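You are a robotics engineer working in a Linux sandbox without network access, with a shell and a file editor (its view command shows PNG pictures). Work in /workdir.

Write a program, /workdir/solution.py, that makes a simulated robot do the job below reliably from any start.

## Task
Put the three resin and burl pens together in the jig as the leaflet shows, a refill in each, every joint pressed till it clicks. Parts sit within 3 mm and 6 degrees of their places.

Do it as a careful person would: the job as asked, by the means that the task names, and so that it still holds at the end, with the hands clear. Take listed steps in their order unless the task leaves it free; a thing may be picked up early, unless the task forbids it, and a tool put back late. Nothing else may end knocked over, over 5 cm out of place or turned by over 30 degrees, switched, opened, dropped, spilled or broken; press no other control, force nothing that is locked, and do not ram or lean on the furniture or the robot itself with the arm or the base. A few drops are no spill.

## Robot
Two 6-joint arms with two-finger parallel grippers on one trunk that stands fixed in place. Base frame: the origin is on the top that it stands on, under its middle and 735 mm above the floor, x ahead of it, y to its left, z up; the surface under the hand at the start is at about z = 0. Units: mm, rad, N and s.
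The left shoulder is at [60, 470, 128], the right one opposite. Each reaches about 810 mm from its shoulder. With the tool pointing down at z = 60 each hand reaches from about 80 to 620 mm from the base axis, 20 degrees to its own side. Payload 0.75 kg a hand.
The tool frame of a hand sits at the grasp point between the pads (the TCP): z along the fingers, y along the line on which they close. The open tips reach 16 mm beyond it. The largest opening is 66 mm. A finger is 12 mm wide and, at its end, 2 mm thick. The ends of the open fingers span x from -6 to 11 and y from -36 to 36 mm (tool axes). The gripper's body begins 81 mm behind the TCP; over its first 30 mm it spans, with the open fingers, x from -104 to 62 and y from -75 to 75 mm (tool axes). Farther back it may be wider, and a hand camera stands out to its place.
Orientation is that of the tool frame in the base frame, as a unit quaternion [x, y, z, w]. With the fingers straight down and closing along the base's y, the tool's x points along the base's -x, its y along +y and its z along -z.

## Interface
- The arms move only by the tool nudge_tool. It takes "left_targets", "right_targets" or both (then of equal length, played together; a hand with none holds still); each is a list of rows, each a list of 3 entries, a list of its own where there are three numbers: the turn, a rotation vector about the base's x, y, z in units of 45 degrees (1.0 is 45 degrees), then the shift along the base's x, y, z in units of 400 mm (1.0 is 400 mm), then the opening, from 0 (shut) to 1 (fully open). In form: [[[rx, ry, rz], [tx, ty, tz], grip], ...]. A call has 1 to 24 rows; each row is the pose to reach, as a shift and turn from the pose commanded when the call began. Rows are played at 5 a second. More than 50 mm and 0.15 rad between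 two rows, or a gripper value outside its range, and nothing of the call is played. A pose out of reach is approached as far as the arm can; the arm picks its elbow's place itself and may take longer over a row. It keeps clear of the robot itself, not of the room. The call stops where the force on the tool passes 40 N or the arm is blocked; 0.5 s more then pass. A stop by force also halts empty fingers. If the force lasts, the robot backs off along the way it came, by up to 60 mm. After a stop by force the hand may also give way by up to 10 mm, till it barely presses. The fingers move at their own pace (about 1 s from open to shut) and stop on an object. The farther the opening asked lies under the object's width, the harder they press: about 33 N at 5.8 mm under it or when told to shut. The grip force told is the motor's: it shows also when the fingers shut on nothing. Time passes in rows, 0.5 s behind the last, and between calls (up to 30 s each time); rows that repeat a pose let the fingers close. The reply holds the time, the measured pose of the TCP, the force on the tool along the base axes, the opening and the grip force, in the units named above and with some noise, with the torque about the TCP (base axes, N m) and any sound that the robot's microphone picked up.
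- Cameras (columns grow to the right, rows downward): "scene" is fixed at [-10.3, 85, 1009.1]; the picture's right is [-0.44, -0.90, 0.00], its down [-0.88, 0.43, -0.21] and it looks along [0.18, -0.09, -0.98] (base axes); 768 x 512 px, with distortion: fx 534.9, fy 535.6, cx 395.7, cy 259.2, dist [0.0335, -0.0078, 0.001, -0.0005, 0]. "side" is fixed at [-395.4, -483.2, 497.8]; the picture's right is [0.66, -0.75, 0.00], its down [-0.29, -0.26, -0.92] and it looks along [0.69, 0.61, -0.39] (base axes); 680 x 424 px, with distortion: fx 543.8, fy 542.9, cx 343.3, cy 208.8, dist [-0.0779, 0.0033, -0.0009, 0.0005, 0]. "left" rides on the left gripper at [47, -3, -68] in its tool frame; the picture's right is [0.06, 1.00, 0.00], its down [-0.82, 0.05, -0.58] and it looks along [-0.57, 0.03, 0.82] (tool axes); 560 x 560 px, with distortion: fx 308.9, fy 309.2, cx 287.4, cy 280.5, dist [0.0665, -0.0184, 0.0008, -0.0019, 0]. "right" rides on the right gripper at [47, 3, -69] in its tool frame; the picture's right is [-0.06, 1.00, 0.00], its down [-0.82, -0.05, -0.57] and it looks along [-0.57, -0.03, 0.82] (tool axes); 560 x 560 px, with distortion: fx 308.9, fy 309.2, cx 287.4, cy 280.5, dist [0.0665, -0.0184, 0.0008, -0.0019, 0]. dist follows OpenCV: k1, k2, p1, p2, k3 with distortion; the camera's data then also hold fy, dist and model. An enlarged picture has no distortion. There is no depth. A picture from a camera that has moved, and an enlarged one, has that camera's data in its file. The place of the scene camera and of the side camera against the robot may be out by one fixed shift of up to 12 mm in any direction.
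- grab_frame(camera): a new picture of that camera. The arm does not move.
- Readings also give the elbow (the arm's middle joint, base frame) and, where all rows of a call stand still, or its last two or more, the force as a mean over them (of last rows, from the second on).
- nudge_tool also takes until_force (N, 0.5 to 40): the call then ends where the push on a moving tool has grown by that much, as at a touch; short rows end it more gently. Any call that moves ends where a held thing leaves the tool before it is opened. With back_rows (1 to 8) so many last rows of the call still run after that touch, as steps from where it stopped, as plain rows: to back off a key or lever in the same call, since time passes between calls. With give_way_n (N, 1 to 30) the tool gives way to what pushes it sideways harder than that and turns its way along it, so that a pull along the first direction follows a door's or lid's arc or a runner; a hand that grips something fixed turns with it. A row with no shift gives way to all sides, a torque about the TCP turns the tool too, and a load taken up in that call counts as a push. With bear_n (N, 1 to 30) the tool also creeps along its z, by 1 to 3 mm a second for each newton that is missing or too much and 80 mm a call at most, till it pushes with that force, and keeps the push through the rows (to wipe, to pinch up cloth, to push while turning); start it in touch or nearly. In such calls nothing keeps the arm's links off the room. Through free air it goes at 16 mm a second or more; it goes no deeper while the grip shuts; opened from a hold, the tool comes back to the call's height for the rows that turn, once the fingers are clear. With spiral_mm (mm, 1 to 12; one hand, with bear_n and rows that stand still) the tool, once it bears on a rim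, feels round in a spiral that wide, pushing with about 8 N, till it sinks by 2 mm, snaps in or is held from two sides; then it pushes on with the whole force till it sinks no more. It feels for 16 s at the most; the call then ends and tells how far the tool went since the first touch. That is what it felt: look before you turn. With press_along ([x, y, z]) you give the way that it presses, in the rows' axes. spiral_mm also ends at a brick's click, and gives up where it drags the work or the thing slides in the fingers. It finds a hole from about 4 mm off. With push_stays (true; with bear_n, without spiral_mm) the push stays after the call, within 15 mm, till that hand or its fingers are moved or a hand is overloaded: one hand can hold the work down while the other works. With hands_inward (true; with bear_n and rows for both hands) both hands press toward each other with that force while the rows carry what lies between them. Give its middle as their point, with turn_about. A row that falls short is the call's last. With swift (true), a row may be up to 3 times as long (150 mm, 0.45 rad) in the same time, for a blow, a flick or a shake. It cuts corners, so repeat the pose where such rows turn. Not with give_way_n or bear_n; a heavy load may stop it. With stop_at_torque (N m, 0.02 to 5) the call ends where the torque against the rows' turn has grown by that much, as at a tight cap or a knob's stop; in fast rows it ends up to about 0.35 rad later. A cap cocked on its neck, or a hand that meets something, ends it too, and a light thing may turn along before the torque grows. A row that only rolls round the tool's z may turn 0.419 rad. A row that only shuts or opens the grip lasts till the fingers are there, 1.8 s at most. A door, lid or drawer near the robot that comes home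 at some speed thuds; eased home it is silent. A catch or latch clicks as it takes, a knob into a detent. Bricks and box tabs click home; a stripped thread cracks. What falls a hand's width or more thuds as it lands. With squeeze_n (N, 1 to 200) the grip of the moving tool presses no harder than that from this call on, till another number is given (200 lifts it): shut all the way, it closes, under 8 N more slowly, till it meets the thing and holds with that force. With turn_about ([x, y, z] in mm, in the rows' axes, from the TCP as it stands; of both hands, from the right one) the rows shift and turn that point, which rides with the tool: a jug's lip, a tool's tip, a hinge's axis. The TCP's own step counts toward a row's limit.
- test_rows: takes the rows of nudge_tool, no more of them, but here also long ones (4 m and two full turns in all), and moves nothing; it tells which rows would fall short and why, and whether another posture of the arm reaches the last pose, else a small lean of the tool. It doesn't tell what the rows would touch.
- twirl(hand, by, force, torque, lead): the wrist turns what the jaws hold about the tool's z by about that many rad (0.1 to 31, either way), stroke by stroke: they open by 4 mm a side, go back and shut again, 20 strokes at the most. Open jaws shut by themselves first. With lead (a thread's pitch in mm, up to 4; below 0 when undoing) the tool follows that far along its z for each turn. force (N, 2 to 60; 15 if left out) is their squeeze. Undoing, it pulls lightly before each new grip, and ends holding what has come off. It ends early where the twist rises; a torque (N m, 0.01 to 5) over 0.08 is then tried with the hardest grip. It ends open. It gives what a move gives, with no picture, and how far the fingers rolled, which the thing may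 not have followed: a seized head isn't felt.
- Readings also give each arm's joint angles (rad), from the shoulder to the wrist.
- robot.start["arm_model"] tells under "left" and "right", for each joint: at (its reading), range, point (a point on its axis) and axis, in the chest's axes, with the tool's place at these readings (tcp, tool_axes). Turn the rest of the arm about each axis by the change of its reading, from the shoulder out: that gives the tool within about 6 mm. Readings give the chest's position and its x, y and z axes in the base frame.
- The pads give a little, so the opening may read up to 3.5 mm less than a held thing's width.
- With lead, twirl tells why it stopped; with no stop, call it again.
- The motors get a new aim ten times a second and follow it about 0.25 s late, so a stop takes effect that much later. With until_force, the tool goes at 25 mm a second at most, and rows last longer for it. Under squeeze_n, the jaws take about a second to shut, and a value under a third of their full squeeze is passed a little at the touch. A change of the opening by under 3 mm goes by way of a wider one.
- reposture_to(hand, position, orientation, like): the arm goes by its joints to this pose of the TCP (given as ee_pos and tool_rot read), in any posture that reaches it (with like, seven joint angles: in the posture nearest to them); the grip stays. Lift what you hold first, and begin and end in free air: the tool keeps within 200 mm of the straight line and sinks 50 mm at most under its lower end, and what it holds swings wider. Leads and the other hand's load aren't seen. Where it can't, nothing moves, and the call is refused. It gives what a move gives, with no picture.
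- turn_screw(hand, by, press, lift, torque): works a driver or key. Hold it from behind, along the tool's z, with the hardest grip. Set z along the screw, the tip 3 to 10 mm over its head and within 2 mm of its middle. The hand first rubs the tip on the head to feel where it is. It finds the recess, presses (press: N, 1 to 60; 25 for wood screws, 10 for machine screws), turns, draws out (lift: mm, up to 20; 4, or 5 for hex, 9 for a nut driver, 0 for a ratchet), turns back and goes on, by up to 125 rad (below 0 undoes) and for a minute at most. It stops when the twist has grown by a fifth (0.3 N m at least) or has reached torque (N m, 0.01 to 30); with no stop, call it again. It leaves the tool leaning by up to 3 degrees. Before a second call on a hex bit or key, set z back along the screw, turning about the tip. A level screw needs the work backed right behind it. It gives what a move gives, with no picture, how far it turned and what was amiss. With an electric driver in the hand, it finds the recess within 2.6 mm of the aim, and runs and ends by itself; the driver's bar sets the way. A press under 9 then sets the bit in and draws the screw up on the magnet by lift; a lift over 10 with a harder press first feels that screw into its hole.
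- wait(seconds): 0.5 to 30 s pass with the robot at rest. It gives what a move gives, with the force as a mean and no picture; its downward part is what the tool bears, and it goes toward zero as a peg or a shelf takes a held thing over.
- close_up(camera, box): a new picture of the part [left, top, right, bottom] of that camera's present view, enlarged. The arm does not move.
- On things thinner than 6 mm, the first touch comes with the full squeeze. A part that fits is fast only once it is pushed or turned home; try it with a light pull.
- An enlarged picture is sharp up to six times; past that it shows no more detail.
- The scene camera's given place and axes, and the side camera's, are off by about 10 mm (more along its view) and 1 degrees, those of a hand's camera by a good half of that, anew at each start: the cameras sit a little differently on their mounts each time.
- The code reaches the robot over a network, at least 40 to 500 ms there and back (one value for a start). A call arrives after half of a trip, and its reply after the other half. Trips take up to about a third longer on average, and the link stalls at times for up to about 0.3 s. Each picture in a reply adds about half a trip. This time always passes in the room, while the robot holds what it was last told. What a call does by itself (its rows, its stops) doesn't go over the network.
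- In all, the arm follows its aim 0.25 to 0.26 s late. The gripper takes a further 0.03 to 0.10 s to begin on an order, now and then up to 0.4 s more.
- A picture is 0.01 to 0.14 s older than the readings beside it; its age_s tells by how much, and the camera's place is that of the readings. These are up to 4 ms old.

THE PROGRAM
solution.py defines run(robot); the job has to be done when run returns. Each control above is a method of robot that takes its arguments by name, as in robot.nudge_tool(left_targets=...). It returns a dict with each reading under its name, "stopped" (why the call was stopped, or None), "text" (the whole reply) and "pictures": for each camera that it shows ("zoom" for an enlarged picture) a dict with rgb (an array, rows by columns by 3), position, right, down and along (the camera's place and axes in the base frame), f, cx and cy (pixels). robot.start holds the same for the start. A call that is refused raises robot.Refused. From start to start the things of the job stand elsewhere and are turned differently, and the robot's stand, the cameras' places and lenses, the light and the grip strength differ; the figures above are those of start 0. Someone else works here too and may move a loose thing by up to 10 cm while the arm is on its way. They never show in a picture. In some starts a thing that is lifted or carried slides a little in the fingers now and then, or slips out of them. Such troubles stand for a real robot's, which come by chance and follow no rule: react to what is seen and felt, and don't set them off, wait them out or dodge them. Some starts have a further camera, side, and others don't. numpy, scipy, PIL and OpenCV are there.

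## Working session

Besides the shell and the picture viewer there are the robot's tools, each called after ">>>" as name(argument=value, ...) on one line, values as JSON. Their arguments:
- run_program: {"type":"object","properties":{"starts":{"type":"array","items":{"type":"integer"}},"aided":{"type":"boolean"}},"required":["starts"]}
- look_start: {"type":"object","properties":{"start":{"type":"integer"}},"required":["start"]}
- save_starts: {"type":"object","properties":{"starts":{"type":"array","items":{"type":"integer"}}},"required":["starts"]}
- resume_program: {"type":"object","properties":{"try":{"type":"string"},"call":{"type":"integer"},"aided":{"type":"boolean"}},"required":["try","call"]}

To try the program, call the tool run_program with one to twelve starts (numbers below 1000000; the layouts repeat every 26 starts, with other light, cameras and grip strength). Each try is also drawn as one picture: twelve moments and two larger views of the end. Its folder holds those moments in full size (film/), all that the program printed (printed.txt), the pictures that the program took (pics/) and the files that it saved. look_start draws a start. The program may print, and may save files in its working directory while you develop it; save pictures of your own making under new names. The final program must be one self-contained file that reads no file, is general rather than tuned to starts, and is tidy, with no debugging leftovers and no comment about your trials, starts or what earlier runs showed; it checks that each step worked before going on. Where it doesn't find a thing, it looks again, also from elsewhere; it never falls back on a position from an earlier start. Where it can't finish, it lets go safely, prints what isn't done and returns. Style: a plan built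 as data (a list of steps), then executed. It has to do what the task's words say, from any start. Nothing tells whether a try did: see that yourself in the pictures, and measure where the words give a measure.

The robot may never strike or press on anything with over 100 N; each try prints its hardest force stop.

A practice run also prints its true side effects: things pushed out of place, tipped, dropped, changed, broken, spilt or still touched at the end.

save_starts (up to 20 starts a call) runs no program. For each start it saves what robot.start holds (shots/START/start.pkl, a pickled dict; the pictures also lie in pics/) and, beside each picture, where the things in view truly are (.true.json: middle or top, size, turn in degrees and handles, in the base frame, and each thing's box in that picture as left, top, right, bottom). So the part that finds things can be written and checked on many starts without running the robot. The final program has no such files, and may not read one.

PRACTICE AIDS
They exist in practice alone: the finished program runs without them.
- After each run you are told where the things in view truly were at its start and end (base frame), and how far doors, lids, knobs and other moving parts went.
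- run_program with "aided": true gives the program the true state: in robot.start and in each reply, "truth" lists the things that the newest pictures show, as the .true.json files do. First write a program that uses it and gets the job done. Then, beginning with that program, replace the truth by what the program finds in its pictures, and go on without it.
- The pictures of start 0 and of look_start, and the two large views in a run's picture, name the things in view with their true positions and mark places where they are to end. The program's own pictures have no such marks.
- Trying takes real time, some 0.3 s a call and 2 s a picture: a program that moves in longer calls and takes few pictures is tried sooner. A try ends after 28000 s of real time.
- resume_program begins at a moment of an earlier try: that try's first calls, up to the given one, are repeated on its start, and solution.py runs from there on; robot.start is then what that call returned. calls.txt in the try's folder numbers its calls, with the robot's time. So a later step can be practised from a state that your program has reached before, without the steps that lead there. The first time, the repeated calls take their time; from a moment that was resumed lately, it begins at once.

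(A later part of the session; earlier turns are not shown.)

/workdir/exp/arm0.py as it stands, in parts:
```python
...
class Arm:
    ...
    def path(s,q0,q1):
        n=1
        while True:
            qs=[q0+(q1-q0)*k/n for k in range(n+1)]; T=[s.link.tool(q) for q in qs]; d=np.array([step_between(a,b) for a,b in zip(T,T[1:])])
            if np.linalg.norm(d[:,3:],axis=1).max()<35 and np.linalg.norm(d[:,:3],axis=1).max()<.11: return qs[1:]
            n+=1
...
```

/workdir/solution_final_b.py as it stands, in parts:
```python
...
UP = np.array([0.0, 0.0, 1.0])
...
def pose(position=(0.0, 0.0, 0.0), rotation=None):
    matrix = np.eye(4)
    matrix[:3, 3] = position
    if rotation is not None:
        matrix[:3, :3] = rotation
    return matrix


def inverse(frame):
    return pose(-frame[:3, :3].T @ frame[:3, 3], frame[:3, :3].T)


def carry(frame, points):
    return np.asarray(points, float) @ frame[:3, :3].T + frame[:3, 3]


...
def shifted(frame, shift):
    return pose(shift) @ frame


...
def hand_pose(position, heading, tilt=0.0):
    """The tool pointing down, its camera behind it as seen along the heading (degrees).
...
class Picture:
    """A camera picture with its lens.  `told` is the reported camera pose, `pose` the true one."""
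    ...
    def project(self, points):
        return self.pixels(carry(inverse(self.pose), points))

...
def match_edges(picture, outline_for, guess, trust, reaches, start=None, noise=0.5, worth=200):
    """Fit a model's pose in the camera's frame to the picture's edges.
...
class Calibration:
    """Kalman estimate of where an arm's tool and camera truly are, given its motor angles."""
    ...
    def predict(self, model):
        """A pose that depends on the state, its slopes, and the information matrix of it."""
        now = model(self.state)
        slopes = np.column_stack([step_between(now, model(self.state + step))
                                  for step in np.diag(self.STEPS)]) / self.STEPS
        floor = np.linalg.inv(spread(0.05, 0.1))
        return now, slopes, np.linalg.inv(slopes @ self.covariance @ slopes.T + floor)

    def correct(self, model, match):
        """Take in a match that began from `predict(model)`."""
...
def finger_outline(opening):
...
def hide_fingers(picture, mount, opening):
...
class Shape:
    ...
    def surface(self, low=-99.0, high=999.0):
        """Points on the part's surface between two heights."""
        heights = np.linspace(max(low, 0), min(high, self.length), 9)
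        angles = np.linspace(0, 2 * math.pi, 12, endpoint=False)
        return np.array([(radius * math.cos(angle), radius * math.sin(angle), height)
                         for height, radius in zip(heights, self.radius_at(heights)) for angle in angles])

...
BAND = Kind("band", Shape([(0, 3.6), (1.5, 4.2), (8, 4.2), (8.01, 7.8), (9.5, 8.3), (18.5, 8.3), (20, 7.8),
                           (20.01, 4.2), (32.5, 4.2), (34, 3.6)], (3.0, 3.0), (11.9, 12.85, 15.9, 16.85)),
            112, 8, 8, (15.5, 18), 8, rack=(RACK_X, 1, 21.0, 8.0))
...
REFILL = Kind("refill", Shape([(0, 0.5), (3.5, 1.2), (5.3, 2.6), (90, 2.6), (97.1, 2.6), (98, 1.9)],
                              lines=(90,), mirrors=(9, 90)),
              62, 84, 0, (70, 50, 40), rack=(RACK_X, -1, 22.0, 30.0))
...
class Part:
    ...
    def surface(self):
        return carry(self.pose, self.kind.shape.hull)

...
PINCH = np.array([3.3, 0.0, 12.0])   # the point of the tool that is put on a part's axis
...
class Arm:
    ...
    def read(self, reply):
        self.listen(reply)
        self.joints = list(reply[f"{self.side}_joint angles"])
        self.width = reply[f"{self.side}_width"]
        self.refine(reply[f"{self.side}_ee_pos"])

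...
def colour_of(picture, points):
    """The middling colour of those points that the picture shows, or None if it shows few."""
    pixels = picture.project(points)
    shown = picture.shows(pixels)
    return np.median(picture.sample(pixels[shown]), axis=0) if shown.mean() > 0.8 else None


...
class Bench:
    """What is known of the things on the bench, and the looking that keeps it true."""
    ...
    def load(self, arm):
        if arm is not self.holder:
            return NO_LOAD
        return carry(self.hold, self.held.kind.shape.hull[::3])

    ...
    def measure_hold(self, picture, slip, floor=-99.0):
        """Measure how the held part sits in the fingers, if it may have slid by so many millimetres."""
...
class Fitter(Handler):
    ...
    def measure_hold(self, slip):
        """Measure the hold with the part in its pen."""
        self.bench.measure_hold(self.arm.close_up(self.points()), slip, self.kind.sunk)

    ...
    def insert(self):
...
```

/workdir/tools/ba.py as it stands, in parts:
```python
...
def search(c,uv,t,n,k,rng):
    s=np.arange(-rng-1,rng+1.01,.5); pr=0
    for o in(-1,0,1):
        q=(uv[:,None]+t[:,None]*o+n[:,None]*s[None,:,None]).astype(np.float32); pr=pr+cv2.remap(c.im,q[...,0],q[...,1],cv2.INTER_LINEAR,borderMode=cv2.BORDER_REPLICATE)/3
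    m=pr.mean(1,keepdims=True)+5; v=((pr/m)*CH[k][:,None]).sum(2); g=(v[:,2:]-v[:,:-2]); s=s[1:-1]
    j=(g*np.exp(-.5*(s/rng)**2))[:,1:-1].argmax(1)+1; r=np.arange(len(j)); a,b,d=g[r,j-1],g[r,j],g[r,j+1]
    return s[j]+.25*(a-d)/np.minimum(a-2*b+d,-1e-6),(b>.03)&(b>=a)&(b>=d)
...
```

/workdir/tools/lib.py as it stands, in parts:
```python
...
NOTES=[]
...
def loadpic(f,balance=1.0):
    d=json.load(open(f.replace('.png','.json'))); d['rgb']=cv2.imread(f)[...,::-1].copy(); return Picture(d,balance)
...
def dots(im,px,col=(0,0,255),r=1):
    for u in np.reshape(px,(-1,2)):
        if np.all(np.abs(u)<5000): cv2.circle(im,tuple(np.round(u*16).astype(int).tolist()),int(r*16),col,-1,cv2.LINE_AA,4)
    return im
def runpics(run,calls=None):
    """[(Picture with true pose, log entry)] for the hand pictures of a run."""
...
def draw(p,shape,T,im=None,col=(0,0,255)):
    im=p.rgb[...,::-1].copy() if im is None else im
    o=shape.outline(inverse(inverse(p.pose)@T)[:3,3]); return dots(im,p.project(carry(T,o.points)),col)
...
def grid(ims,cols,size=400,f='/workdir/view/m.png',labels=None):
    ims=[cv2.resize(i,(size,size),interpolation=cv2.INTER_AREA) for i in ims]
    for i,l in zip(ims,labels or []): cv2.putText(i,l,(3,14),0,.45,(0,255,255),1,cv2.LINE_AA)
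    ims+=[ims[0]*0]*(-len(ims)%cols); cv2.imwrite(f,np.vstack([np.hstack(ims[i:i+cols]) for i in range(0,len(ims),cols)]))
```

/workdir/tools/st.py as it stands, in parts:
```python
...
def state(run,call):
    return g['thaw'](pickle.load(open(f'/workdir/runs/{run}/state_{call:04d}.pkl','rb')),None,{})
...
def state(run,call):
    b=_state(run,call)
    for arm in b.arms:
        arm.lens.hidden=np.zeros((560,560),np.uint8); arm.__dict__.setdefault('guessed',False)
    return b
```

```bash
cd /workdir && grep -h "held .* refill" runs/058_start*/out.txt | cut -c1-200 | head -60; grep -n "def close_up" -B22 -A26 src/g_arm.py; cat runs/059_start132/pics/527_zoom.json
```

```text
   fit 406 held teal refill 66/83 [ 21.9 -19.8 212.7] axis [ 4.3 11.5] change [0.1 0.  0. ] [1.3 0.2 0.5]
   fit 409 held teal refill 72/83 [-18.2  63.5 153.5] axis [0.2 0.3] change [-0.  -0.1 -0. ] [ 0.3 -0.1 -0.1]
   fit 413 held teal refill 73/83 [-19.5  60.6 147.8] axis [0.7 1.6] change [-0.   0.5  0. ] [-0.7  0.  -0. ]
   fit 417 held teal refill 70/83 [-18.7  61.9 150.2] axis [-0.1 -0.1] change [-0.  -0.3 -0. ] [ 0.4 -0.1  0. ]
   fit 441 held red refill 61/72 [-84.7 -11.7 220.5] axis [-0.1 -0.5] change [-0.1 -0.9 -0. ] [ 1.6 -0.1  0.7]
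   fit 444 held red refill 63/71 [-18.    0.7 171.3] axis [-0.5 -0.4] change [-0.1  0.   0. ] [ 0.  -0.1 -0.1]
   fit 448 held red refill 62/72 [-20.3  -0.1 151. ] axis [0.3 0.1] change [ 0.   0.2 -0. ] [-0.2  0.1 -0. ]
   fit 472 held purple refill 50/52 [ 39.8 -91.3 221. ] axis [ -4.  -10.8] change [-0.2  0.1 -0. ] [-0.5 -0.2  0.6]
   fit 475 held purple refill 38/52 [-19.3 -62.5 174.8] axis [-0.  -0.4] change [-0.  0.  0.] [ 0.  -0.1 -0. ]
   fit 478 held purple refill 42/51 [-19.7 -62.4 151.2] axis [0.2 0. ] change [ 0.   0.1 -0. ] [-0.1  0.  -0.1]
   fit 434 held teal refill 68/78 [ 27.4 -23.5 202.4] axis [ 4.4 12.1] change [ 0.2  0.6 -0. ] [-1.8  0.3 -0.6]
   fit 437 held teal refill 66/78 [-17.3  62.9 152. ] axis [0.4 0.6] change [-0.  0.  0.] [-0.1 -0.1 -0. ]
   fit 440 held teal refill 65/78 [-18.7  61.3 149.7] axis [0.7 1.2] change [-0.  0. -0.] [-0. -0.  0.]
   fit 442 held teal refill 62/78 [-18.9  61.1 149.4] axis [0.8 1.2] change [ 0. -0. -0.] [0.  0.1 0. ]
   fit 466 held red refill 51/77 [-83.8 -13.3 211.8] axis [ 3.8 10.7] change [ 0.3 -0.4  0. ] [-0.9  0.5  0.2]
   fit 469 held red refill 60/75 [-19.9  -0.6 161.2] axis [0.3 0.7] change [ 0.1  0.6 -0. ] [-0.8  0.2 -0.1]
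   fit 474 held red refill 65/75 [-18.4  -0.2 150.4] axis [0.3 0.5] change [-0.   0.1  0. ] [-0.1 -0.  -0. ]
   fit 482 held red refill 69/77 [-18.6  -1.2 150.9] axis [0.5 1. ] change [-0.  -0.1  0. ] [ 0.1 -0.   0. ]
   fit 504 held purple refill 50/54 [  40.7 -105.9  211.4] axis [ -6.1 -10.4] change [-0.1 -0.4  0. ] [-0.6  0.1  0.9]
   fit 507 held purple refill 45/54 [-21.3 -61.7 171.2] axis [-0.1 -0.2] change [-0. -0.  0.] [-0. -0.  0.]
   fit 510 held purple refill 37/54 [-19.6 -63.5 149.8] axis [0.2 0.5] change [ 0.  0. -0.] [-0.1  0.1  0. ]
   fit 514 held purple refill 49/54 [-18.6 -62.5 149.5] axis [0.1 0.2] change [-0. -0.  0.] [-0. -0.  0.]
   fit 516 held purple refill 49/54 [-18.6 -62.6 149.7] axis [0.1 0.2] change [ 0. -0. -0.] [0. 0. 0.]
   fit 468 held teal refill 60/78 [ 26.6 -22.5 214.3] axis [ 3.9 10.2] change [ 0.2 -1.3  0. ] [2.5 0.3 0.2]
   fit 471 held teal refill 65/78 [-21.   62.4 154.1] axis [0.4 0.4] change [-0.   0.1 -0. ] [-0.  -0.  -0.1]
   fit 477 held teal refill 64/78 [-18.7  60.  149. ] axis [0.3 1.3] change [-0.   0.3 -0. ] [-0.3 -0.  -0. ]
   fit 483 held teal refill 64/78 [-18.5  61.1 150. ] axis [0.3 0.8] change [-0.1 -0.4 -0. ] [ 0.5 -0.1  0. ]
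   fit 505 held red refill 49/62 [-78.9 -17.5 223.2] axis [-0.2 -1. ] change [-0.1 -0.9  0. ] [1.2 0.  0.3]
   fit 508 held red refill 54/63 [-17.5  -1.5 170.4] axis [-0.2 -0.2] change [-0. -0. -0.] [ 0.  -0.1 -0. ]
   fit 517 held red refill 54/64 [-18.6  -0.5 150. ] axis [-0.   0.3] change [-0.  0.  0.] [-0.1 -0.1 -0. ]
   fit 521 held red refill 57/64 [-19.3  -1.6 150.1] axis [0.1 0.6] change [-0.  0. -0.] [-0. -0.  0.]
   fit 525 held red refill 55/64 [-19.8  -1.3 149.4] axis [0.  0.4] change [-0. -0.  0.] [-0. -0. -0.]
   fit 549 held purple refill 50/55 [ 44.4 -96.5 222.5] axis [ -4.5 -11.8] change [-0.1 -0.3  0. ] [-0.2  0.1  0.4]
   fit 552 held purple refill 51/54 [-17.3 -63.8 171.4] axis [ 0.2 -0.9] change [-0.  0.  0.] [-0. -0.  0.]
   fit 557 held purple refill 52/55 [-19.5 -65.1 150.7] axis [0.4 0.5] change [0. 0. 0.] [-0.1  0.  -0. ]
   fit 564 held purple refill 50/55 [-19.3 -64.3 151. ] axis [0.4 0.6] change [-0. -0.  0.] [ 0. -0.  0.]
   fit 517 held teal refill 66/77 [-100.2   77.3  219.9] axis [ 11.8 -20.9] change [ 0.2 -0.  -0. ] [-0.2  0.3  0.3]
   fit 520 held teal refill 65/77 [-19.2  62.7 160.3] axis [-0.  -0.1] change [0.  0.1 0. ] [-0.1 -0.  -0.1]
   fit 526 held teal refill 63/77 [-19.  63. 150.] axis [0.1 0.1] change [ 0.  -0.1 -0. ] [ 0.1  0.  -0. ]
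   fit 549 held red refill 49/70 [-86.5 -14.8 209.8] axis [ 3.9 10.7] change [-0.2  0.2  0. ] [-1.6 -0.1 -0.3]
   fit 552 held red refill 60/73 [-17.5  -1.4 162.4] axis [ 0.  -0.1] change [ 0.1 -0.  -0. ] [ 0.   0.1 -0. ]
   fit 560 held red refill 62/71 [-19.3  -0.8 150.5] axis [-0.1 -0. ] change [-0. -0. -0.] [ 0. -0.  0.]
   fit 583 held purple refill 49/52 [  38.6 -105.   207.1] axis [ -6.3 -10.6] change [-0.2 -0.5 -0. ] [ 0.7 -0.1  0.8]
   fit 586 held purple refill 51/52 [-19.4 -61.7 172. ] axis [-0.2 -0.1] change [0. 0. 0.] [-0.  0. -0.]
   fit 592 held purple refill 42/52 [-18.8 -64.1 150.8] axis [-0.   0.3] change [0. 0. 0.] [-0.1  0.   0. ]
   fit 594 held purple refill 48/52 [-18.8 -63.2 151.3] axis [-0.   0.1] change [ 0. -0. -0.] [0. 0. 0.]
221-        self.anchor()
222-        halfway = (self.command + command) / 2
223-        self.play(self.between(self.command, halfway) + self.between(halfway, command))
224-        return q - self.q
225-
226-    def grip(self, opening):
227-        self.opening = opening
228-        self.anchor()
229-        self.play([self.command] * 2)
230-
231-    def picture(self, box=None):
232-        reply = (self.robot.grab_frame(camera=self.side) if box is None
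233-                 else self.robot.close_up(camera=self.side, box=[float(edge) for edge in box]))
234-        self.listen(reply)
235-        if "heard" in reply["text"]: note("heard in picture", reply["text"])  # DEV
236-        picture = Picture(reply["pictures"][self.side if box is None else "zoom"], self.balance)
237-        self.refine((picture.told @ inverse(self.calibration.told_mount))[:3, 3])
238-        picture.pose = self.camera
239-        hide_fingers(picture, self.calibration.mount(), self.width)
240-        note("picture", self, picture, box)  # DEV
241-        return picture
242-
243:    def close_up(self, points):
244-        """An enlarged picture of these points."""
245-        pixels = self.lens.pixels(carry(inverse(self.camera), points))
246-        low, high = np.clip([pixels.min(0), pixels.max(0)], 0, self.lens.size)
247-        half = np.clip((high - low).max() / 2 + 12, self.lens.size.min() / 12, self.lens.size.min() / 2 - 1)
248-        middle = np.clip((low + high) / 2, half, self.lens.size - 1 - half)
249-        return self.picture([*(middle - half), *(middle + half)])
250-
251-    def calibrate_mount(self, picture):
252-        """Learn how the camera sits on the hand from where it sees the fingers."""
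253-        def fingers(state):
254-            return inverse(self.calibration.mount(state))
255-
256-        outline = finger_outline(self.width)
257-        guess, _, trust = self.calibration.predict(fingers)
258-        matches = [match_edges(picture, lambda eye: outline, guess, trust, (20, 12, 6, 3, 2),
259-                               shifted(guess, (x, y, z)))
260-                   for x in (-8, 0, 8) for y in (-8, 0, 8) for z in range(-28, 29, 7)]
261-        note("fingers", self.side, max(m.share for m in matches))  # DEV
262-        self.calibration.correct(fingers, max(matches, key=lambda match: match.found))
263-
264-    def look(self):
265-        """A picture by which the arm is calibrated against the board."""
266-        def board(state):
267-            return inverse(self.calibration.camera(self.q, state))
268-
269-        picture = self.picture()
{"position": [249.9, -70.3, 269.8], "right": [-0.9315, 0.3538, -0.0845], "down": [0.1613, 0.6099, 0.7759], "along": [0.3261, 0.7092, -0.6251], "f": 621.9, "cx": 315.9, "cy": 425.7, "age_s": 0.028}
```

```bash
cd /workdir && grep -n "class Calibration" -A75 src/d_kinematics.py; sed -n 1,40p src/e_fingers.py; sed -n 264,300p src/g_arm.py; grep -n "def tool_for\|def holds\|^PINCH\|def hand_pose" -A12 src/*.py | head -90
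```

```text
87:class Calibration:
88-    """Kalman estimate of where an arm's tool and camera truly are, given its motor angles."""
89-
90-    JOINTS, SAG, MOUNT, BASE = slice(0, 6), slice(6, 12), slice(12, 18), slice(18, 24)
91-    SIGMA = np.r_[[0.04] * 6, [0.015] * 6, [0.012] * 3, 5, 5, 10, 0.002, 0.002, 0.02, 20.0, 20.0, 2.0]
92-    STEPS = SIGMA * 1e-3
93-
94-    def __init__(self, linkage, base, mount):
95-        self.linkage, self.base, self.told_mount = linkage, base, mount
96-        self.state = np.zeros(24)
97-        self.covariance = np.diag(self.SIGMA ** 2)
98-
99-    def mount(self, state=None):
100-        return stepped(self.told_mount, (self.state if state is None else state)[self.MOUNT])
101-
102-    def origin(self, state=None):
103-        return stepped(self.base, (self.state if state is None else state)[self.BASE])
104-
105-    def errors(self, q, state):
106-        return state[self.JOINTS] + state[self.SAG] * self.linkage.leverage(q)
107-
108-    def tool(self, q, state=None):
109-        state = self.state if state is None else state
110-        return self.origin(state) @ self.linkage.tool(q + self.errors(q, state))
111-
112-    def camera(self, q, state=None):
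113-        return self.tool(q, state) @ self.mount(state)
114-
115-    def angles(self, tool):
116-        """The motor angles that truly put the tool there, or None."""
117-        q = self.linkage.angles(inverse(self.origin()) @ tool)
118-        return None if q is None else q - self.errors(q, self.state)
119-
120-    def travelled(self, angles):
121-        """Let the estimate age as the joints turn."""
122-        self.covariance[self.JOINTS, self.JOINTS] += np.diag(2e-8 + 3e-6 * np.abs(angles))
123-
124-    def predict(self, model):
125-        """A pose that depends on the state, its slopes, and the information matrix of it."""
126-        now = model(self.state)
127-        slopes = np.column_stack([step_between(now, model(self.state + step))
128-                                  for step in np.diag(self.STEPS)]) / self.STEPS
129-        floor = np.linalg.inv(spread(0.05, 0.1))
130-        return now, slopes, np.linalg.inv(slopes @ self.covariance @ slopes.T + floor)
131-
132-    def correct(self, model, match):
133-        """Take in a match that began from `predict(model)`."""
134-        now, slopes, trust = self.predict(model)
135-        gain = self.covariance @ slopes.T @ trust
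136-        self.state = self.state + gain @ step_between(now, match.pose)
137-        narrowed = np.linalg.inv(trust) - np.linalg.inv(trust + match.information)
138-        self.covariance = self.covariance - gain @ narrowed @ gain.T
139-
140-
TIP_Z, TIP_X = 16.0, (-1.4, 8.6)


def finger_corners(opening):
    """One finger's outline as the hand's camera sees it, from its outer side round to its inner."""
    front, back = (np.array([x, opening / 2, TIP_Z]) for x in TIP_X[::-1])
    outer = front + (0, 1.6, 0)
    return np.array([outer + 30 * np.array([0.2, 0.432, -1]), outer, front, back,
                     back + 45 * np.array([-0.355, 0.097, -1])])


def finger_outline(opening):
    corners, points, tangents = finger_corners(opening), [], []
    for side in (1, -1):
        for a, b, count in zip(corners, corners[1:], (20, 3, 10, 25)):
            for share in np.arange(1, count + 1) / (count + 1):
                points.append((a + (b - a) * share) * (1, side, 1))
                tangents.append(unit(b - a) * (side, 1, side))
    return Outline(np.array(points), np.array(tangents), np.tile(DARKER, (len(points), 1)))


def hide_fingers(picture, mount, opening):
    corners = finger_corners(opening)
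    solid = np.vstack([corners, corners[1] + 60 * np.array([0.2, 0.432, -1]),
                       corners[3] + 75 * np.array([-0.355, 0.097, -1]),
                       corners[3] + 75 * np.array([-0.355, 0.4, -1])])
    for side in (1, -1):
        picture.hide(picture.pixels(carry(inverse(mount), solid * (1, side, 1))), picture.focal[0] / 130)


    def look(self):
        """A picture by which the arm is calibrated against the board."""
        def board(state):
            return inverse(self.calibration.camera(self.q, state))

        picture = self.picture()
        guess, _, trust = self.calibration.predict(board)
        match = match_edges(picture, board_outline, guess, trust, (10, 6, 4, 3, 2))
        for swing in (0.05, 0.16) if self.calibrated else (0.16,):
            if not self.calibrated or match.share < 0.7:
                match = max(match, search_board(picture, guess, trust, swing), key=lambda match: match.found)
        before = self.tool  # DEV
        if match.share > 0.48 and match.found > (30 if self.calibrated else 80):
            self.calibration.correct(board, match)
            picture.pose = self.camera
            balance = white_balance(picture)
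            if balance is not None:
                balance = self.balance + (balance - self.balance) * (0.2 if self.calibrated else 1)
                picture.smooth *= balance / self.balance
                self.balance = balance
            self.calibrated = True
        note("look", self, picture, match, step_between(before, self.tool))  # DEV
        return picture


src/a_geometry.py:85:def hand_pose(position, heading, tilt=0.0):
src/a_geometry.py-86-    """The tool pointing down, its camera behind it as seen along the heading (degrees).
src/a_geometry.py-87-
src/a_geometry.py-88-    A tilt swings the fingers forward along the heading, so that the camera comes down.
src/a_geometry.py-89-    """
src/a_geometry.py-90-    rotation = turn([0, 0, math.radians(heading)]) @ turn([0, -math.radians(tilt), 0])
src/a_geometry.py-91-    return pose(position, rotation @ np.diag([-1.0, 1.0, -1.0]))
src/a_geometry.py-92-
src/a_geometry.py-93-
src/a_geometry.py-94-def rolled(frame, degrees):
src/a_geometry.py-95-    """The frame turned about its own z."""
src/a_geometry.py-96-    return frame @ pose(rotation=turn(UP * math.radians(degrees)))
src/a_geometry.py-97-
--
src/g_arm.py:11:PINCH = np.array([3.3, 0.0, 12.0])   # the point of the tool that is put on a part's axis
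src/g_arm.py-12-
src/g_arm.py-13-
src/g_arm.py-14-class Servo:
src/g_arm.py-15-    """Learns how far each soft joint's command has to lead: for gravity, always, and for friction."""
src/g_arm.py-16-
src/g_arm.py-17-    def __init__(self):
src/g_arm.py-18-        self.gains = np.column_stack([-5 / STIFFNESS, np.zeros(6), FRICTION])
src/g_arm.py-19-        self.covariance = np.array([np.diag(np.square([2 / stiffness, 0.002, 0.3 * friction]))
src/g_arm.py-20-                                    for stiffness, friction in zip(STIFFNESS, FRICTION)])
src/g_arm.py-21-
src/g_arm.py-22-    def lead(self, leverage, direction):
src/g_arm.py-23-        return (self.gains * np.column_stack([leverage, np.ones(6), direction])).sum(1)
--
src/k_plan.py:27:def tool_for(frame, hold, roll):
src/k_plan.py-28-    return rolled(frame, roll) @ inverse(hold)
src/k_plan.py-29-
src/k_plan.py-30-
src/k_plan.py-31-def rise(part):
src/k_plan.py-32-    """How far a part is lifted straight up before it travels."""
src/k_plan.py-33-    return 14 + (0 if not part.racked else 26 if part.kind is CAP else part.kind.rack[3])
src/k_plan.py-34-
src/k_plan.py-35-
src/k_plan.py-36-def strain(arm, tools, opening, obstacles):
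src/k_plan.py-37-    """How awkward these poses are for an arm; infinite where it can't take them or would touch."""
src/k_plan.py-38-    costs = []
src/k_plan.py-39-    for tool in tools:
```

```bash
cd /workdir && grep -h "take teal refill" -A3 runs/05[348]_start*/out.txt | grep "take\|width" | cut -c1-170 | head -70; ls runs | grep "^05[348]" | tr '\n' ' '
```

```text
   take teal refill right (70, 36, 0) roll 15 cost 1.73
   take teal refill right (70, 0, 0) roll 30 cost 0.01
   take teal refill right (70, 12, 0) roll 30 cost 0.51
   take teal refill right (70, 36, 0) roll 15 cost 1.73
   take teal refill right (70, 0, 0) roll 30 cost 0.01
   take teal refill right (70, 36, 0) roll 30 cost 1.72
   take teal refill right (70, 12, 0) roll 30 cost 0.51
   take teal refill right (70, 36, 0) roll 15 cost 1.72
   take teal refill right (70, 0, 0) roll 30 cost 0.02
   take teal refill right (70, 0, 0) roll 30 cost 0.01
   take teal refill right (70, 0, 0) roll 30 cost 0.01
   take teal refill right (70, 36, 0) roll 15 cost 1.71
   take teal refill left (70, 36, 0) roll -60 cost 1.84
   take teal refill left (70, 36, 0) roll -60 cost 1.71
   take teal refill right (70, 0, 0) roll 30 cost 0.01
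   take teal refill right (70, 36, 0) roll 15 cost 1.73
   take teal refill left (70, 36, 0) roll -60 cost 1.79
   take teal refill right (70, 36, 0) roll 15 cost 1.72
   take teal refill right (70, 0, 0) roll 15 cost 0.01
   take teal refill right (70, 0, 0) roll 30 cost 0.02
   take teal refill right (70, 0, 0) roll 0 cost 0.02
   take teal refill right (70, 0, 0) roll 30 cost 0.01
   take teal refill right (70, 0, 0) roll 15 cost 0.01
   take teal refill right (70, 36, 0) roll 15 cost 1.74
   take teal refill right (70, 36, 0) roll 15 cost 1.73
   take teal refill right (70, 36, 0) roll 15 cost 1.74
   take teal refill left (70, 36, 0) roll -60 cost 1.83
053_start52 053_start53 053_start54 053_start55 053_start56 053_start57 053_start58 053_start59 053_start60 053_start61 053_start62 053_start63 054_start64 054_start65 054_start66 054_start67 054_start68 054_start69 054_start70 054_start71 054_start72 054_start73 054_start74 054_start76 058_start101 058_start103 058_start75 058_start77 
```

```bash
cd /workdir && sed -n 1,27p src/k_plan.py; cat > exp/rf.py <<'E'
import sys; sys.path.insert(0,'tools')
from lib import *
import types
def mount_of(run,full,width):
    st=json.load(open(f'runs/{run}/pics/000_right.json')) if os.path.exists(f'runs/{run}/pics/000_right.json') else None
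    s0=pickle.load(open('shots/0/start.pkl','rb'))
    tool=pose(s0['right_ee_pos'],Rotation.from_quat(s0['right_tool_rot']).as_matrix())
    told=inverse(tool)@Picture(s0['pictures']['right']).told
    p=Picture(dict(st,rgb=cv2.imread(f'runs/{run}/pics/000_right.png')[...,::-1].copy()))
    cal=Calibration(None,None,told)
    fingers=lambda state: inverse(cal.mount(state))
    outline=finger_outline(65.9); guess,_,trust=cal.predict(fingers)
    ms=[match_edges(p,lambda eye:outline,guess,trust,(20,12,6,3,2),shifted(guess,(x,y,z))) for x in (-8,0,8) for y in (-8,0,8) for z in range(-28,29,7)]
    m=max(ms,key=lambda m:m.found); cal.correct(fingers,m); print('fingers',m.share,cal.state[12:18])
    return cal.mount()
if __name__=='__main__':
  ims=[];lab=[]
  for run,zs in (('059_start132',(482,485,488,527)),('059_start136',(512,515,522,532))):
    mount=mount_of(run,None,4)
    for tilt in (0,):
        hold=inverse(hand_pose((0,0,0),0,tilt)); hold=shifted(hold,PINCH-carry(hold,UP*70))
        b=Bench.__new__(Bench); b.parts=[]; b.held=Part(REFILL,'teal'); b.hold=hold; b.holder=types.SimpleNamespace(tool=pose())
        for i,z in enumerate(zs):
            p=loadpic(f'runs/{run}/pics/{z}_zoom.png'); p.pose=mount; hide_fingers(p,mount,4)
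            ok=b.measure_hold(p,2.5 if i==0 else 0.6); m=NOTES[-1][4]
            print(run,z,ok,m.found,m.expected,b.hold[:3,3],b.hold[:3,2])
            im=draw(p,REFILL.shape,b.hold); dots(im,p.project(b.hold[:3,3]),(0,255,0),2); ims.append(im); lab.append(f'{run} {z}')
  grid(ims,4,480,labels=lab)
E
ls runs/059_start132/pics | head -5; python3 exp/rf.py
```

```text
# ------------------------------------------------------------------------------------ choosing grips

HOVER = 28.0     # how far the tool stands back for its last look at a part
RELEASE = 12.0   # how much wider than a part the fingers open to let it go
SPARE_PLACES = [(x, y) for x in (65, 100) for y in (-80, 0, 80)] + [(x, y) for x in (-35, 35) for y in (-150, 150)]


@dataclass
class Grip:
    cost: float
    arm: Arm
    hold: np.ndarray   # the part's pose in the tool's frame
    roll: float        # about the part's axis, as it rests
    opening: float


def hold_at(pinch, tilt):
    """A part held at a height, the tool tilted against its axis with the camera toward its lower end."""
    return pose(PINCH) @ inverse(hand_pose(UP * pinch, 0, tilt))


def finger_reach(hold):
    """The lowest height of a held part to which the fingertips reach."""
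    return carry(inverse(hold), [(x, 0, TIP_Z) for x in TIP_X])[:, 2].min()


def tool_for(frame, hold, roll):
000_left.json
000_left.png
000_right.json
000_right.png
000_scene.json
fingers 0.9565217391304348 [ 0.   -0.01  0.    9.11 -0.61  5.08]
059_start132 482 True 52 56 [18.95  0.09 80.35] [-0.21  0.   -0.98]
059_start132 485 True 52 56 [18.98  0.12 80.33] [-0.21  0.   -0.98]
059_start132 488 True 53 56 [21.95  1.48 80.06] [-0.25 -0.01 -0.97]
059_start132 527 True 47 56 [18.96  0.12 80.37] [-0.21  0.   -0.98]
fingers 0.9736842105263158 [-0.    0.    0.    1.32  1.61 12.45]
059_start136 512 True 38 58 [16.42 -0.12 79.19] [-0.18  0.   -0.98]
059_start136 515 True 38 58 [17.19 -0.15 79.11] [-0.19  0.   -0.98]
059_start136 522 True 55 59 [20.32 -0.86 78.83] [-0.23  0.01 -0.97]
059_start136 532 True 49 61 [23.49 -1.61 78.31] [-0.26  0.02 -0.96]
```

```bash
cd /workdir && sed -i 's/for tilt in (0,)/for tilt in (12,)/' exp/rf.py && python3 exp/rf.py
```

```text
fingers 0.9565217391304348 [ 0.   -0.01  0.    9.11 -0.61  5.08]
059_start132 482 True 51 56 [18.94  0.1  80.38] [-0.21  0.   -0.98]
059_start132 485 True 52 56 [18.99  0.12 80.35] [-0.21  0.   -0.98]
059_start132 488 True 53 56 [21.95  1.47 80.07] [-0.25 -0.01 -0.97]
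059_start132 527 True 47 56 [18.97  0.12 80.37] [-0.21  0.   -0.98]
fingers 0.9736842105263158 [-0.    0.    0.    1.32  1.61 12.45]
059_start136 512 True 55 59 [16.78 -0.14 79.17] [-0.18  0.   -0.98]
059_start136 515 True 38 58 [17.23 -0.14 79.1 ] [-0.19  0.   -0.98]
059_start136 522 True 55 59 [20.32 -0.87 78.83] [-0.23  0.01 -0.97]
059_start136 532 True 48 61 [23.49 -1.61 78.31] [-0.26  0.02 -0.96]
```

View /workdir/view/m.png

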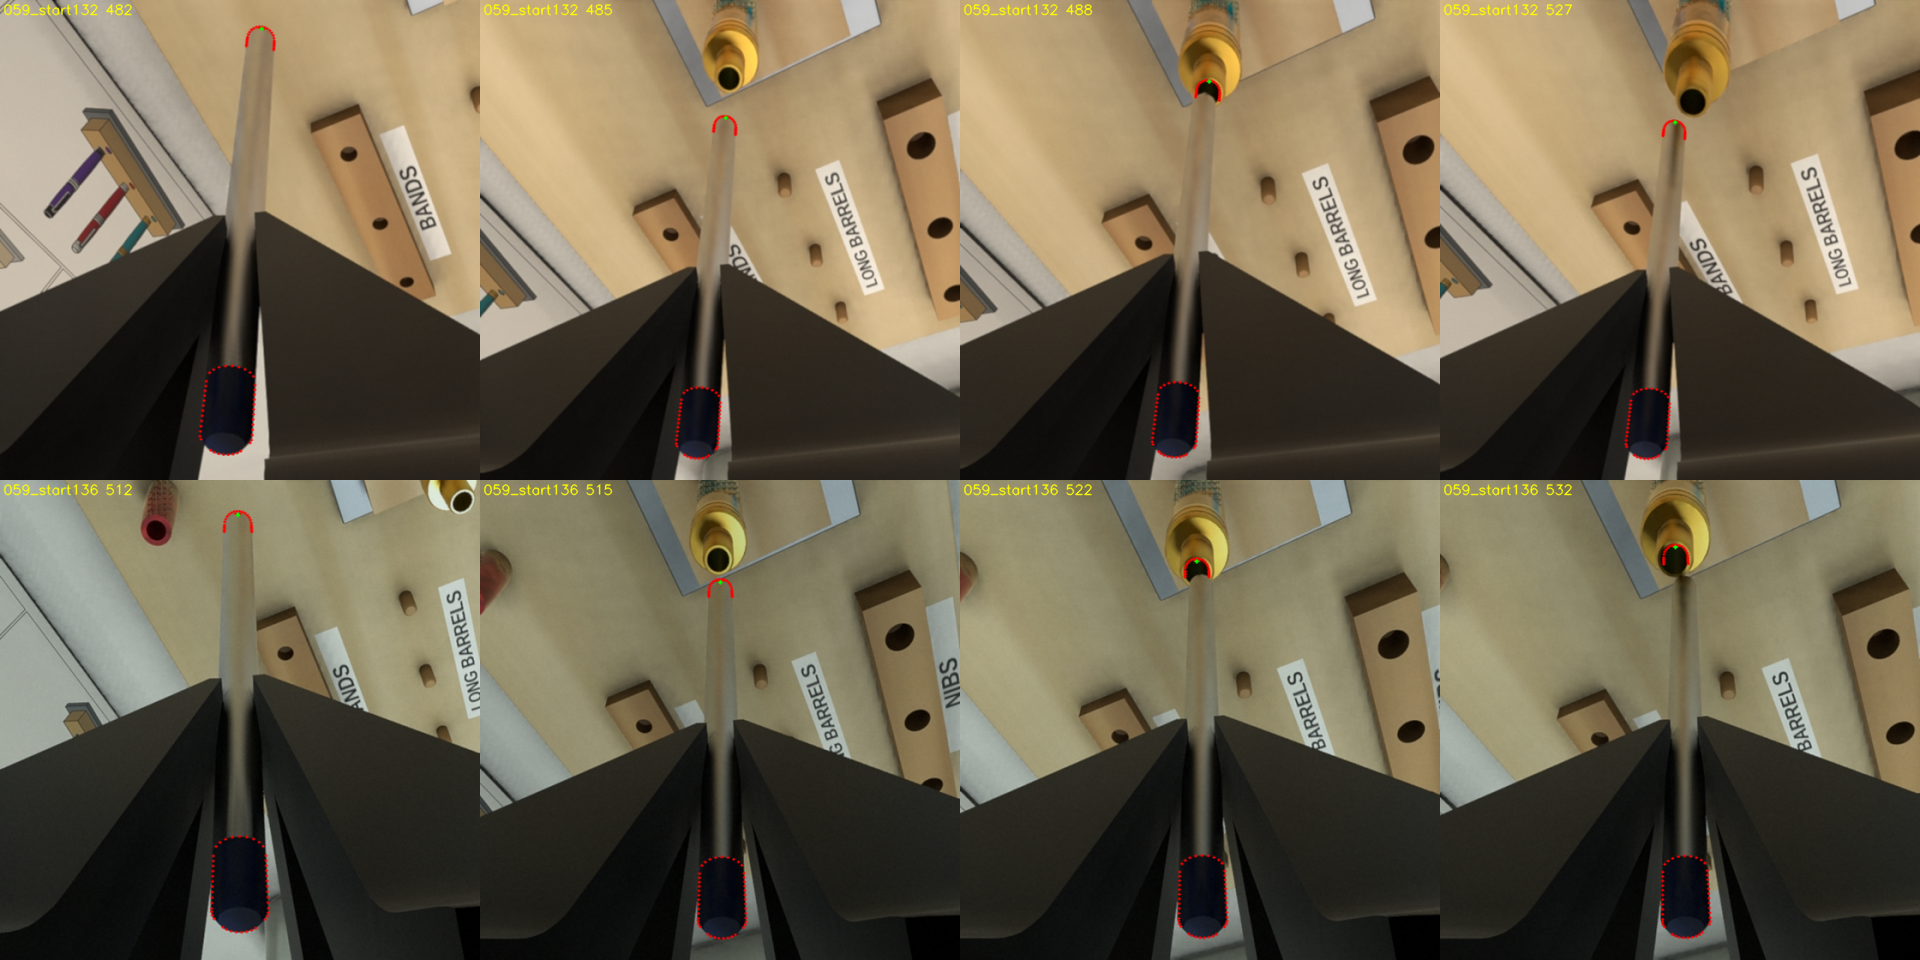

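```bash
cd /workdir && cat > exp/rf2.py <<'E'
import sys,re; sys.path.insert(0,'tools')
from lib import *
ims=[];lab=[];data=[]
for d in sorted(glob.glob('runs/05[348]_start*')):
    run=d[5:]; L=open(d+'/out.txt').read().split('\n'); calls={}; held=None
    for i,l in enumerate(L):
        m=re.search(r'fit (\d+) held \w+ (refill|\w+)',l)
        if m: held=m.group(2); hc=int(m.group(1))
        m=re.search(r'fit (\d+) \w+ band',l)
        if m and held=='refill' and any('dip' in x for x in L[i-2:i]): calls[int(m.group(1))]=(hc,'ok' if not any(' aim ' in x for x in L[i+1:i+5]) else 'again')
    log=pickle.load(open(d+'/log.pkl','rb')); ents={e['call']:e for e in log if e['kind']=='pic'}
    for p,e in runpics(run,set(calls)):
        hc,what=calls[e['call']]; h=ents[hc]
        hold=inverse(h['pose']@inverse(h['mount']))@[f for n,f in h['fits'] if 'held' in n][-1]
        refill=e['pose']@inverse(e['mount'])@hold; band=e['fits'][-1][1]
        bore=colour_of(p,carry(band,BAND.shape.surface(34)*(0.3,0.3,1))); shaft=colour_of(p,carry(refill,REFILL.shape.surface(20,30)*(0.5,0.5,1)))
        r=bore.mean()/shaft.mean() if bore is not None and shaft is not None else -1
        c=p.project(carry(band,UP*34)); s=p.focal[0]/np.linalg.norm(p.pose[:3,3]-carry(band,UP*34))*13
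        im=cv2.getRectSubPix(p.rgb[...,::-1].copy(),(int(2*s),int(2*s)),tuple(map(float,c)))
        data.append((r,run,e['call'],what,im,p.file,refill,band,e))
data.sort(key=lambda x:x[0])
grid([x[4] for x in data],12,160,labels=[f'{x[0]:.2f} {x[1][9:]} {x[3]}' for x in data])
pickle.dump([x[:4]+x[5:] for x in data],open('exp/rf2.pkl','wb')); print(len(data))
E
time python3 exp/rf2.py
```

```text
83
real	0m7.176s
user	0m2.590s
sys	0m0.273s
```

View /workdir/view/m.png

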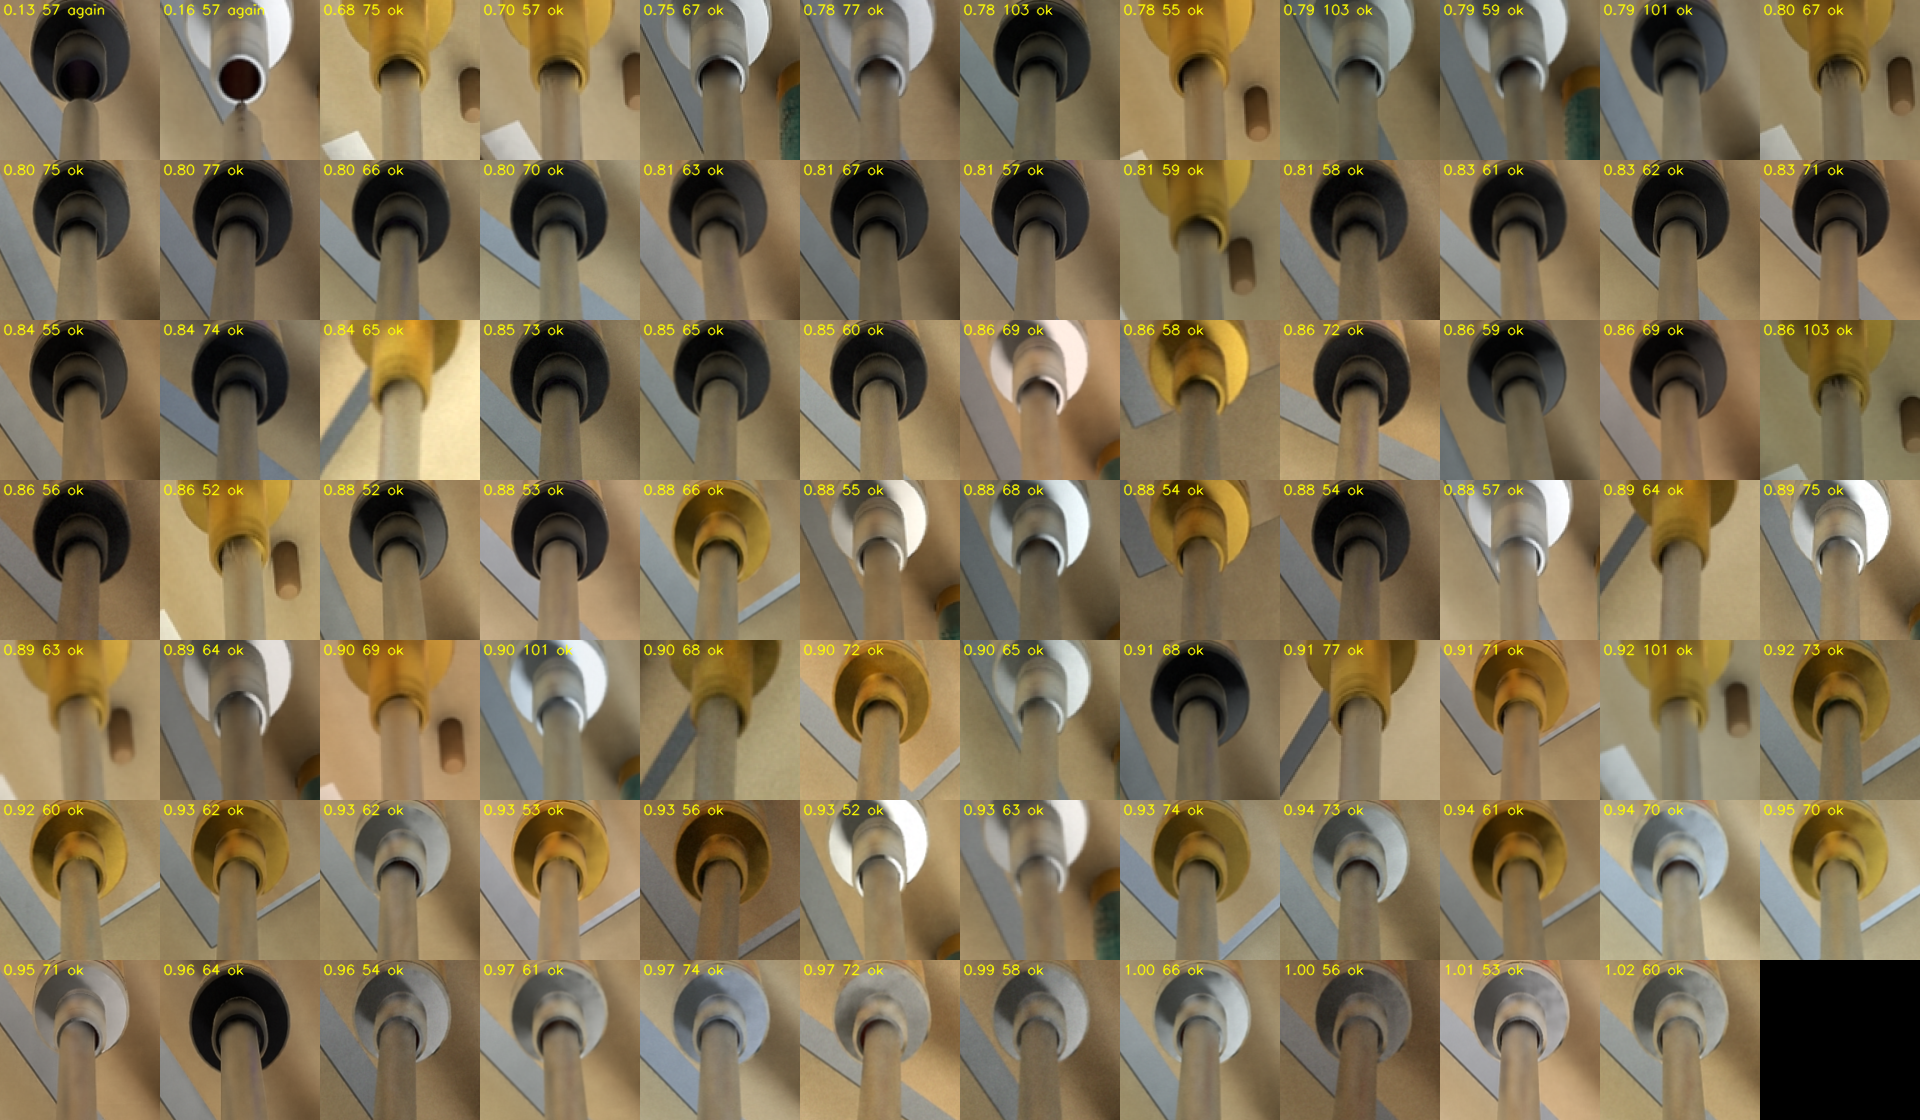

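```bash
cd /workdir && cat > exp/rf3.py <<'E'
import sys,re,types; sys.path.insert(0,'tools')
from lib import *
rows=[];ims=[];lab=[]
for d in sorted(glob.glob('runs/05[348]_start*')):
    run=d[5:]; L=open(d+'/out.txt').read().split('\n'); seq=[]
    for i,l in enumerate(L):
        m=re.search(r'fit (\d+) held (\w+) refill (\d+)/(\d+)',l)
        if m: seq.append((int(m.group(1)), any(' put ' in x for x in L[i+1:i+5]) and any('jig' in x for x in L[i+1:i+3]),m.group(3)+'/'+m.group(4)))
    first={c:(f,s) for c,f,s in seq}
    for p,e in runpics(run,set(first)):
        old=inverse(e['pose']@inverse(e['mount']))@[f for n,f in e['fits'] if 'held' in n][-1]
        if first[e['call']][0]:
            hold=old; s0=first[e['call']][1]; c=p.project(e['pose']@inverse(e['mount'])@np.r_[old[:3,3],1])[:3] if 0 else None
            T=e['pose']@inverse(e['mount'])@old; px=p.project(carry(T,UP*4)); s=p.focal[0]/np.linalg.norm(p.pose[:3,3]-T[:3,3])*10
            im=cv2.getRectSubPix(draw(p,REFILL.shape,T,col=(0,0,255)),(int(2*s),int(2*s)),tuple(map(float,px))); ims.append(im); lab.append(run[9:]+' '+s0)
            continue
        b=Bench.__new__(Bench); b.parts=[]; b.held=Part(REFILL,'teal'); b.hold=hold; b.holder=types.SimpleNamespace(tool=e['pose']@inverse(e['mount']))
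        ok=b.measure_hold(p,0.3,85); m=NOTES[-1][4]
        rows.append((run,e['call'],s0,ok,m.found,m.expected,(b.hold-hold)[:3,3].round(1),(old-hold)[:3,3].round(1)))
for r in rows:
    if not r[3] or np.linalg.norm(r[6])>0.9 or np.linalg.norm(r[7])>1.2: print(*r)
print(len(rows),np.mean([r[6] for r in rows],0),np.std([r[6] for r in rows],0),np.mean([r[7] for r in rows],0),np.median([r[7] for r in rows],0))
grid(ims,12,160,labels=lab)
E
time python3 exp/rf3.py
```

```text
053_start57 396 48/83 True 43 43 [ 5.2  0.  -4.2] [-0.2 -0.1  0.2]
053_start57 399 48/83 True 43 43 [ 4.9  0.  -4. ] [-0.1 -0.1  0.1]
053_start63 436 68/78 True 43 43 [ 7.7 -0.1 -5.8] [-0.  -0.1  0.1]
054_start72 408 47/54 True 21 26 [ 1.5  0.4 -0.4] [ 0.1 -0.  -0.2]
054_start72 412 47/54 True 21 26 [ 1.5  0.2 -0.4] [ 0.2  0.  -0.3]
234 [ 0.1   0.04 -0.07] [0.7  0.12 0.54] [ 0.07 -0.02  0.01] [0.1 0.  0. ]
real	0m22.782s
user	0m20.445s
sys	0m1.047s
```

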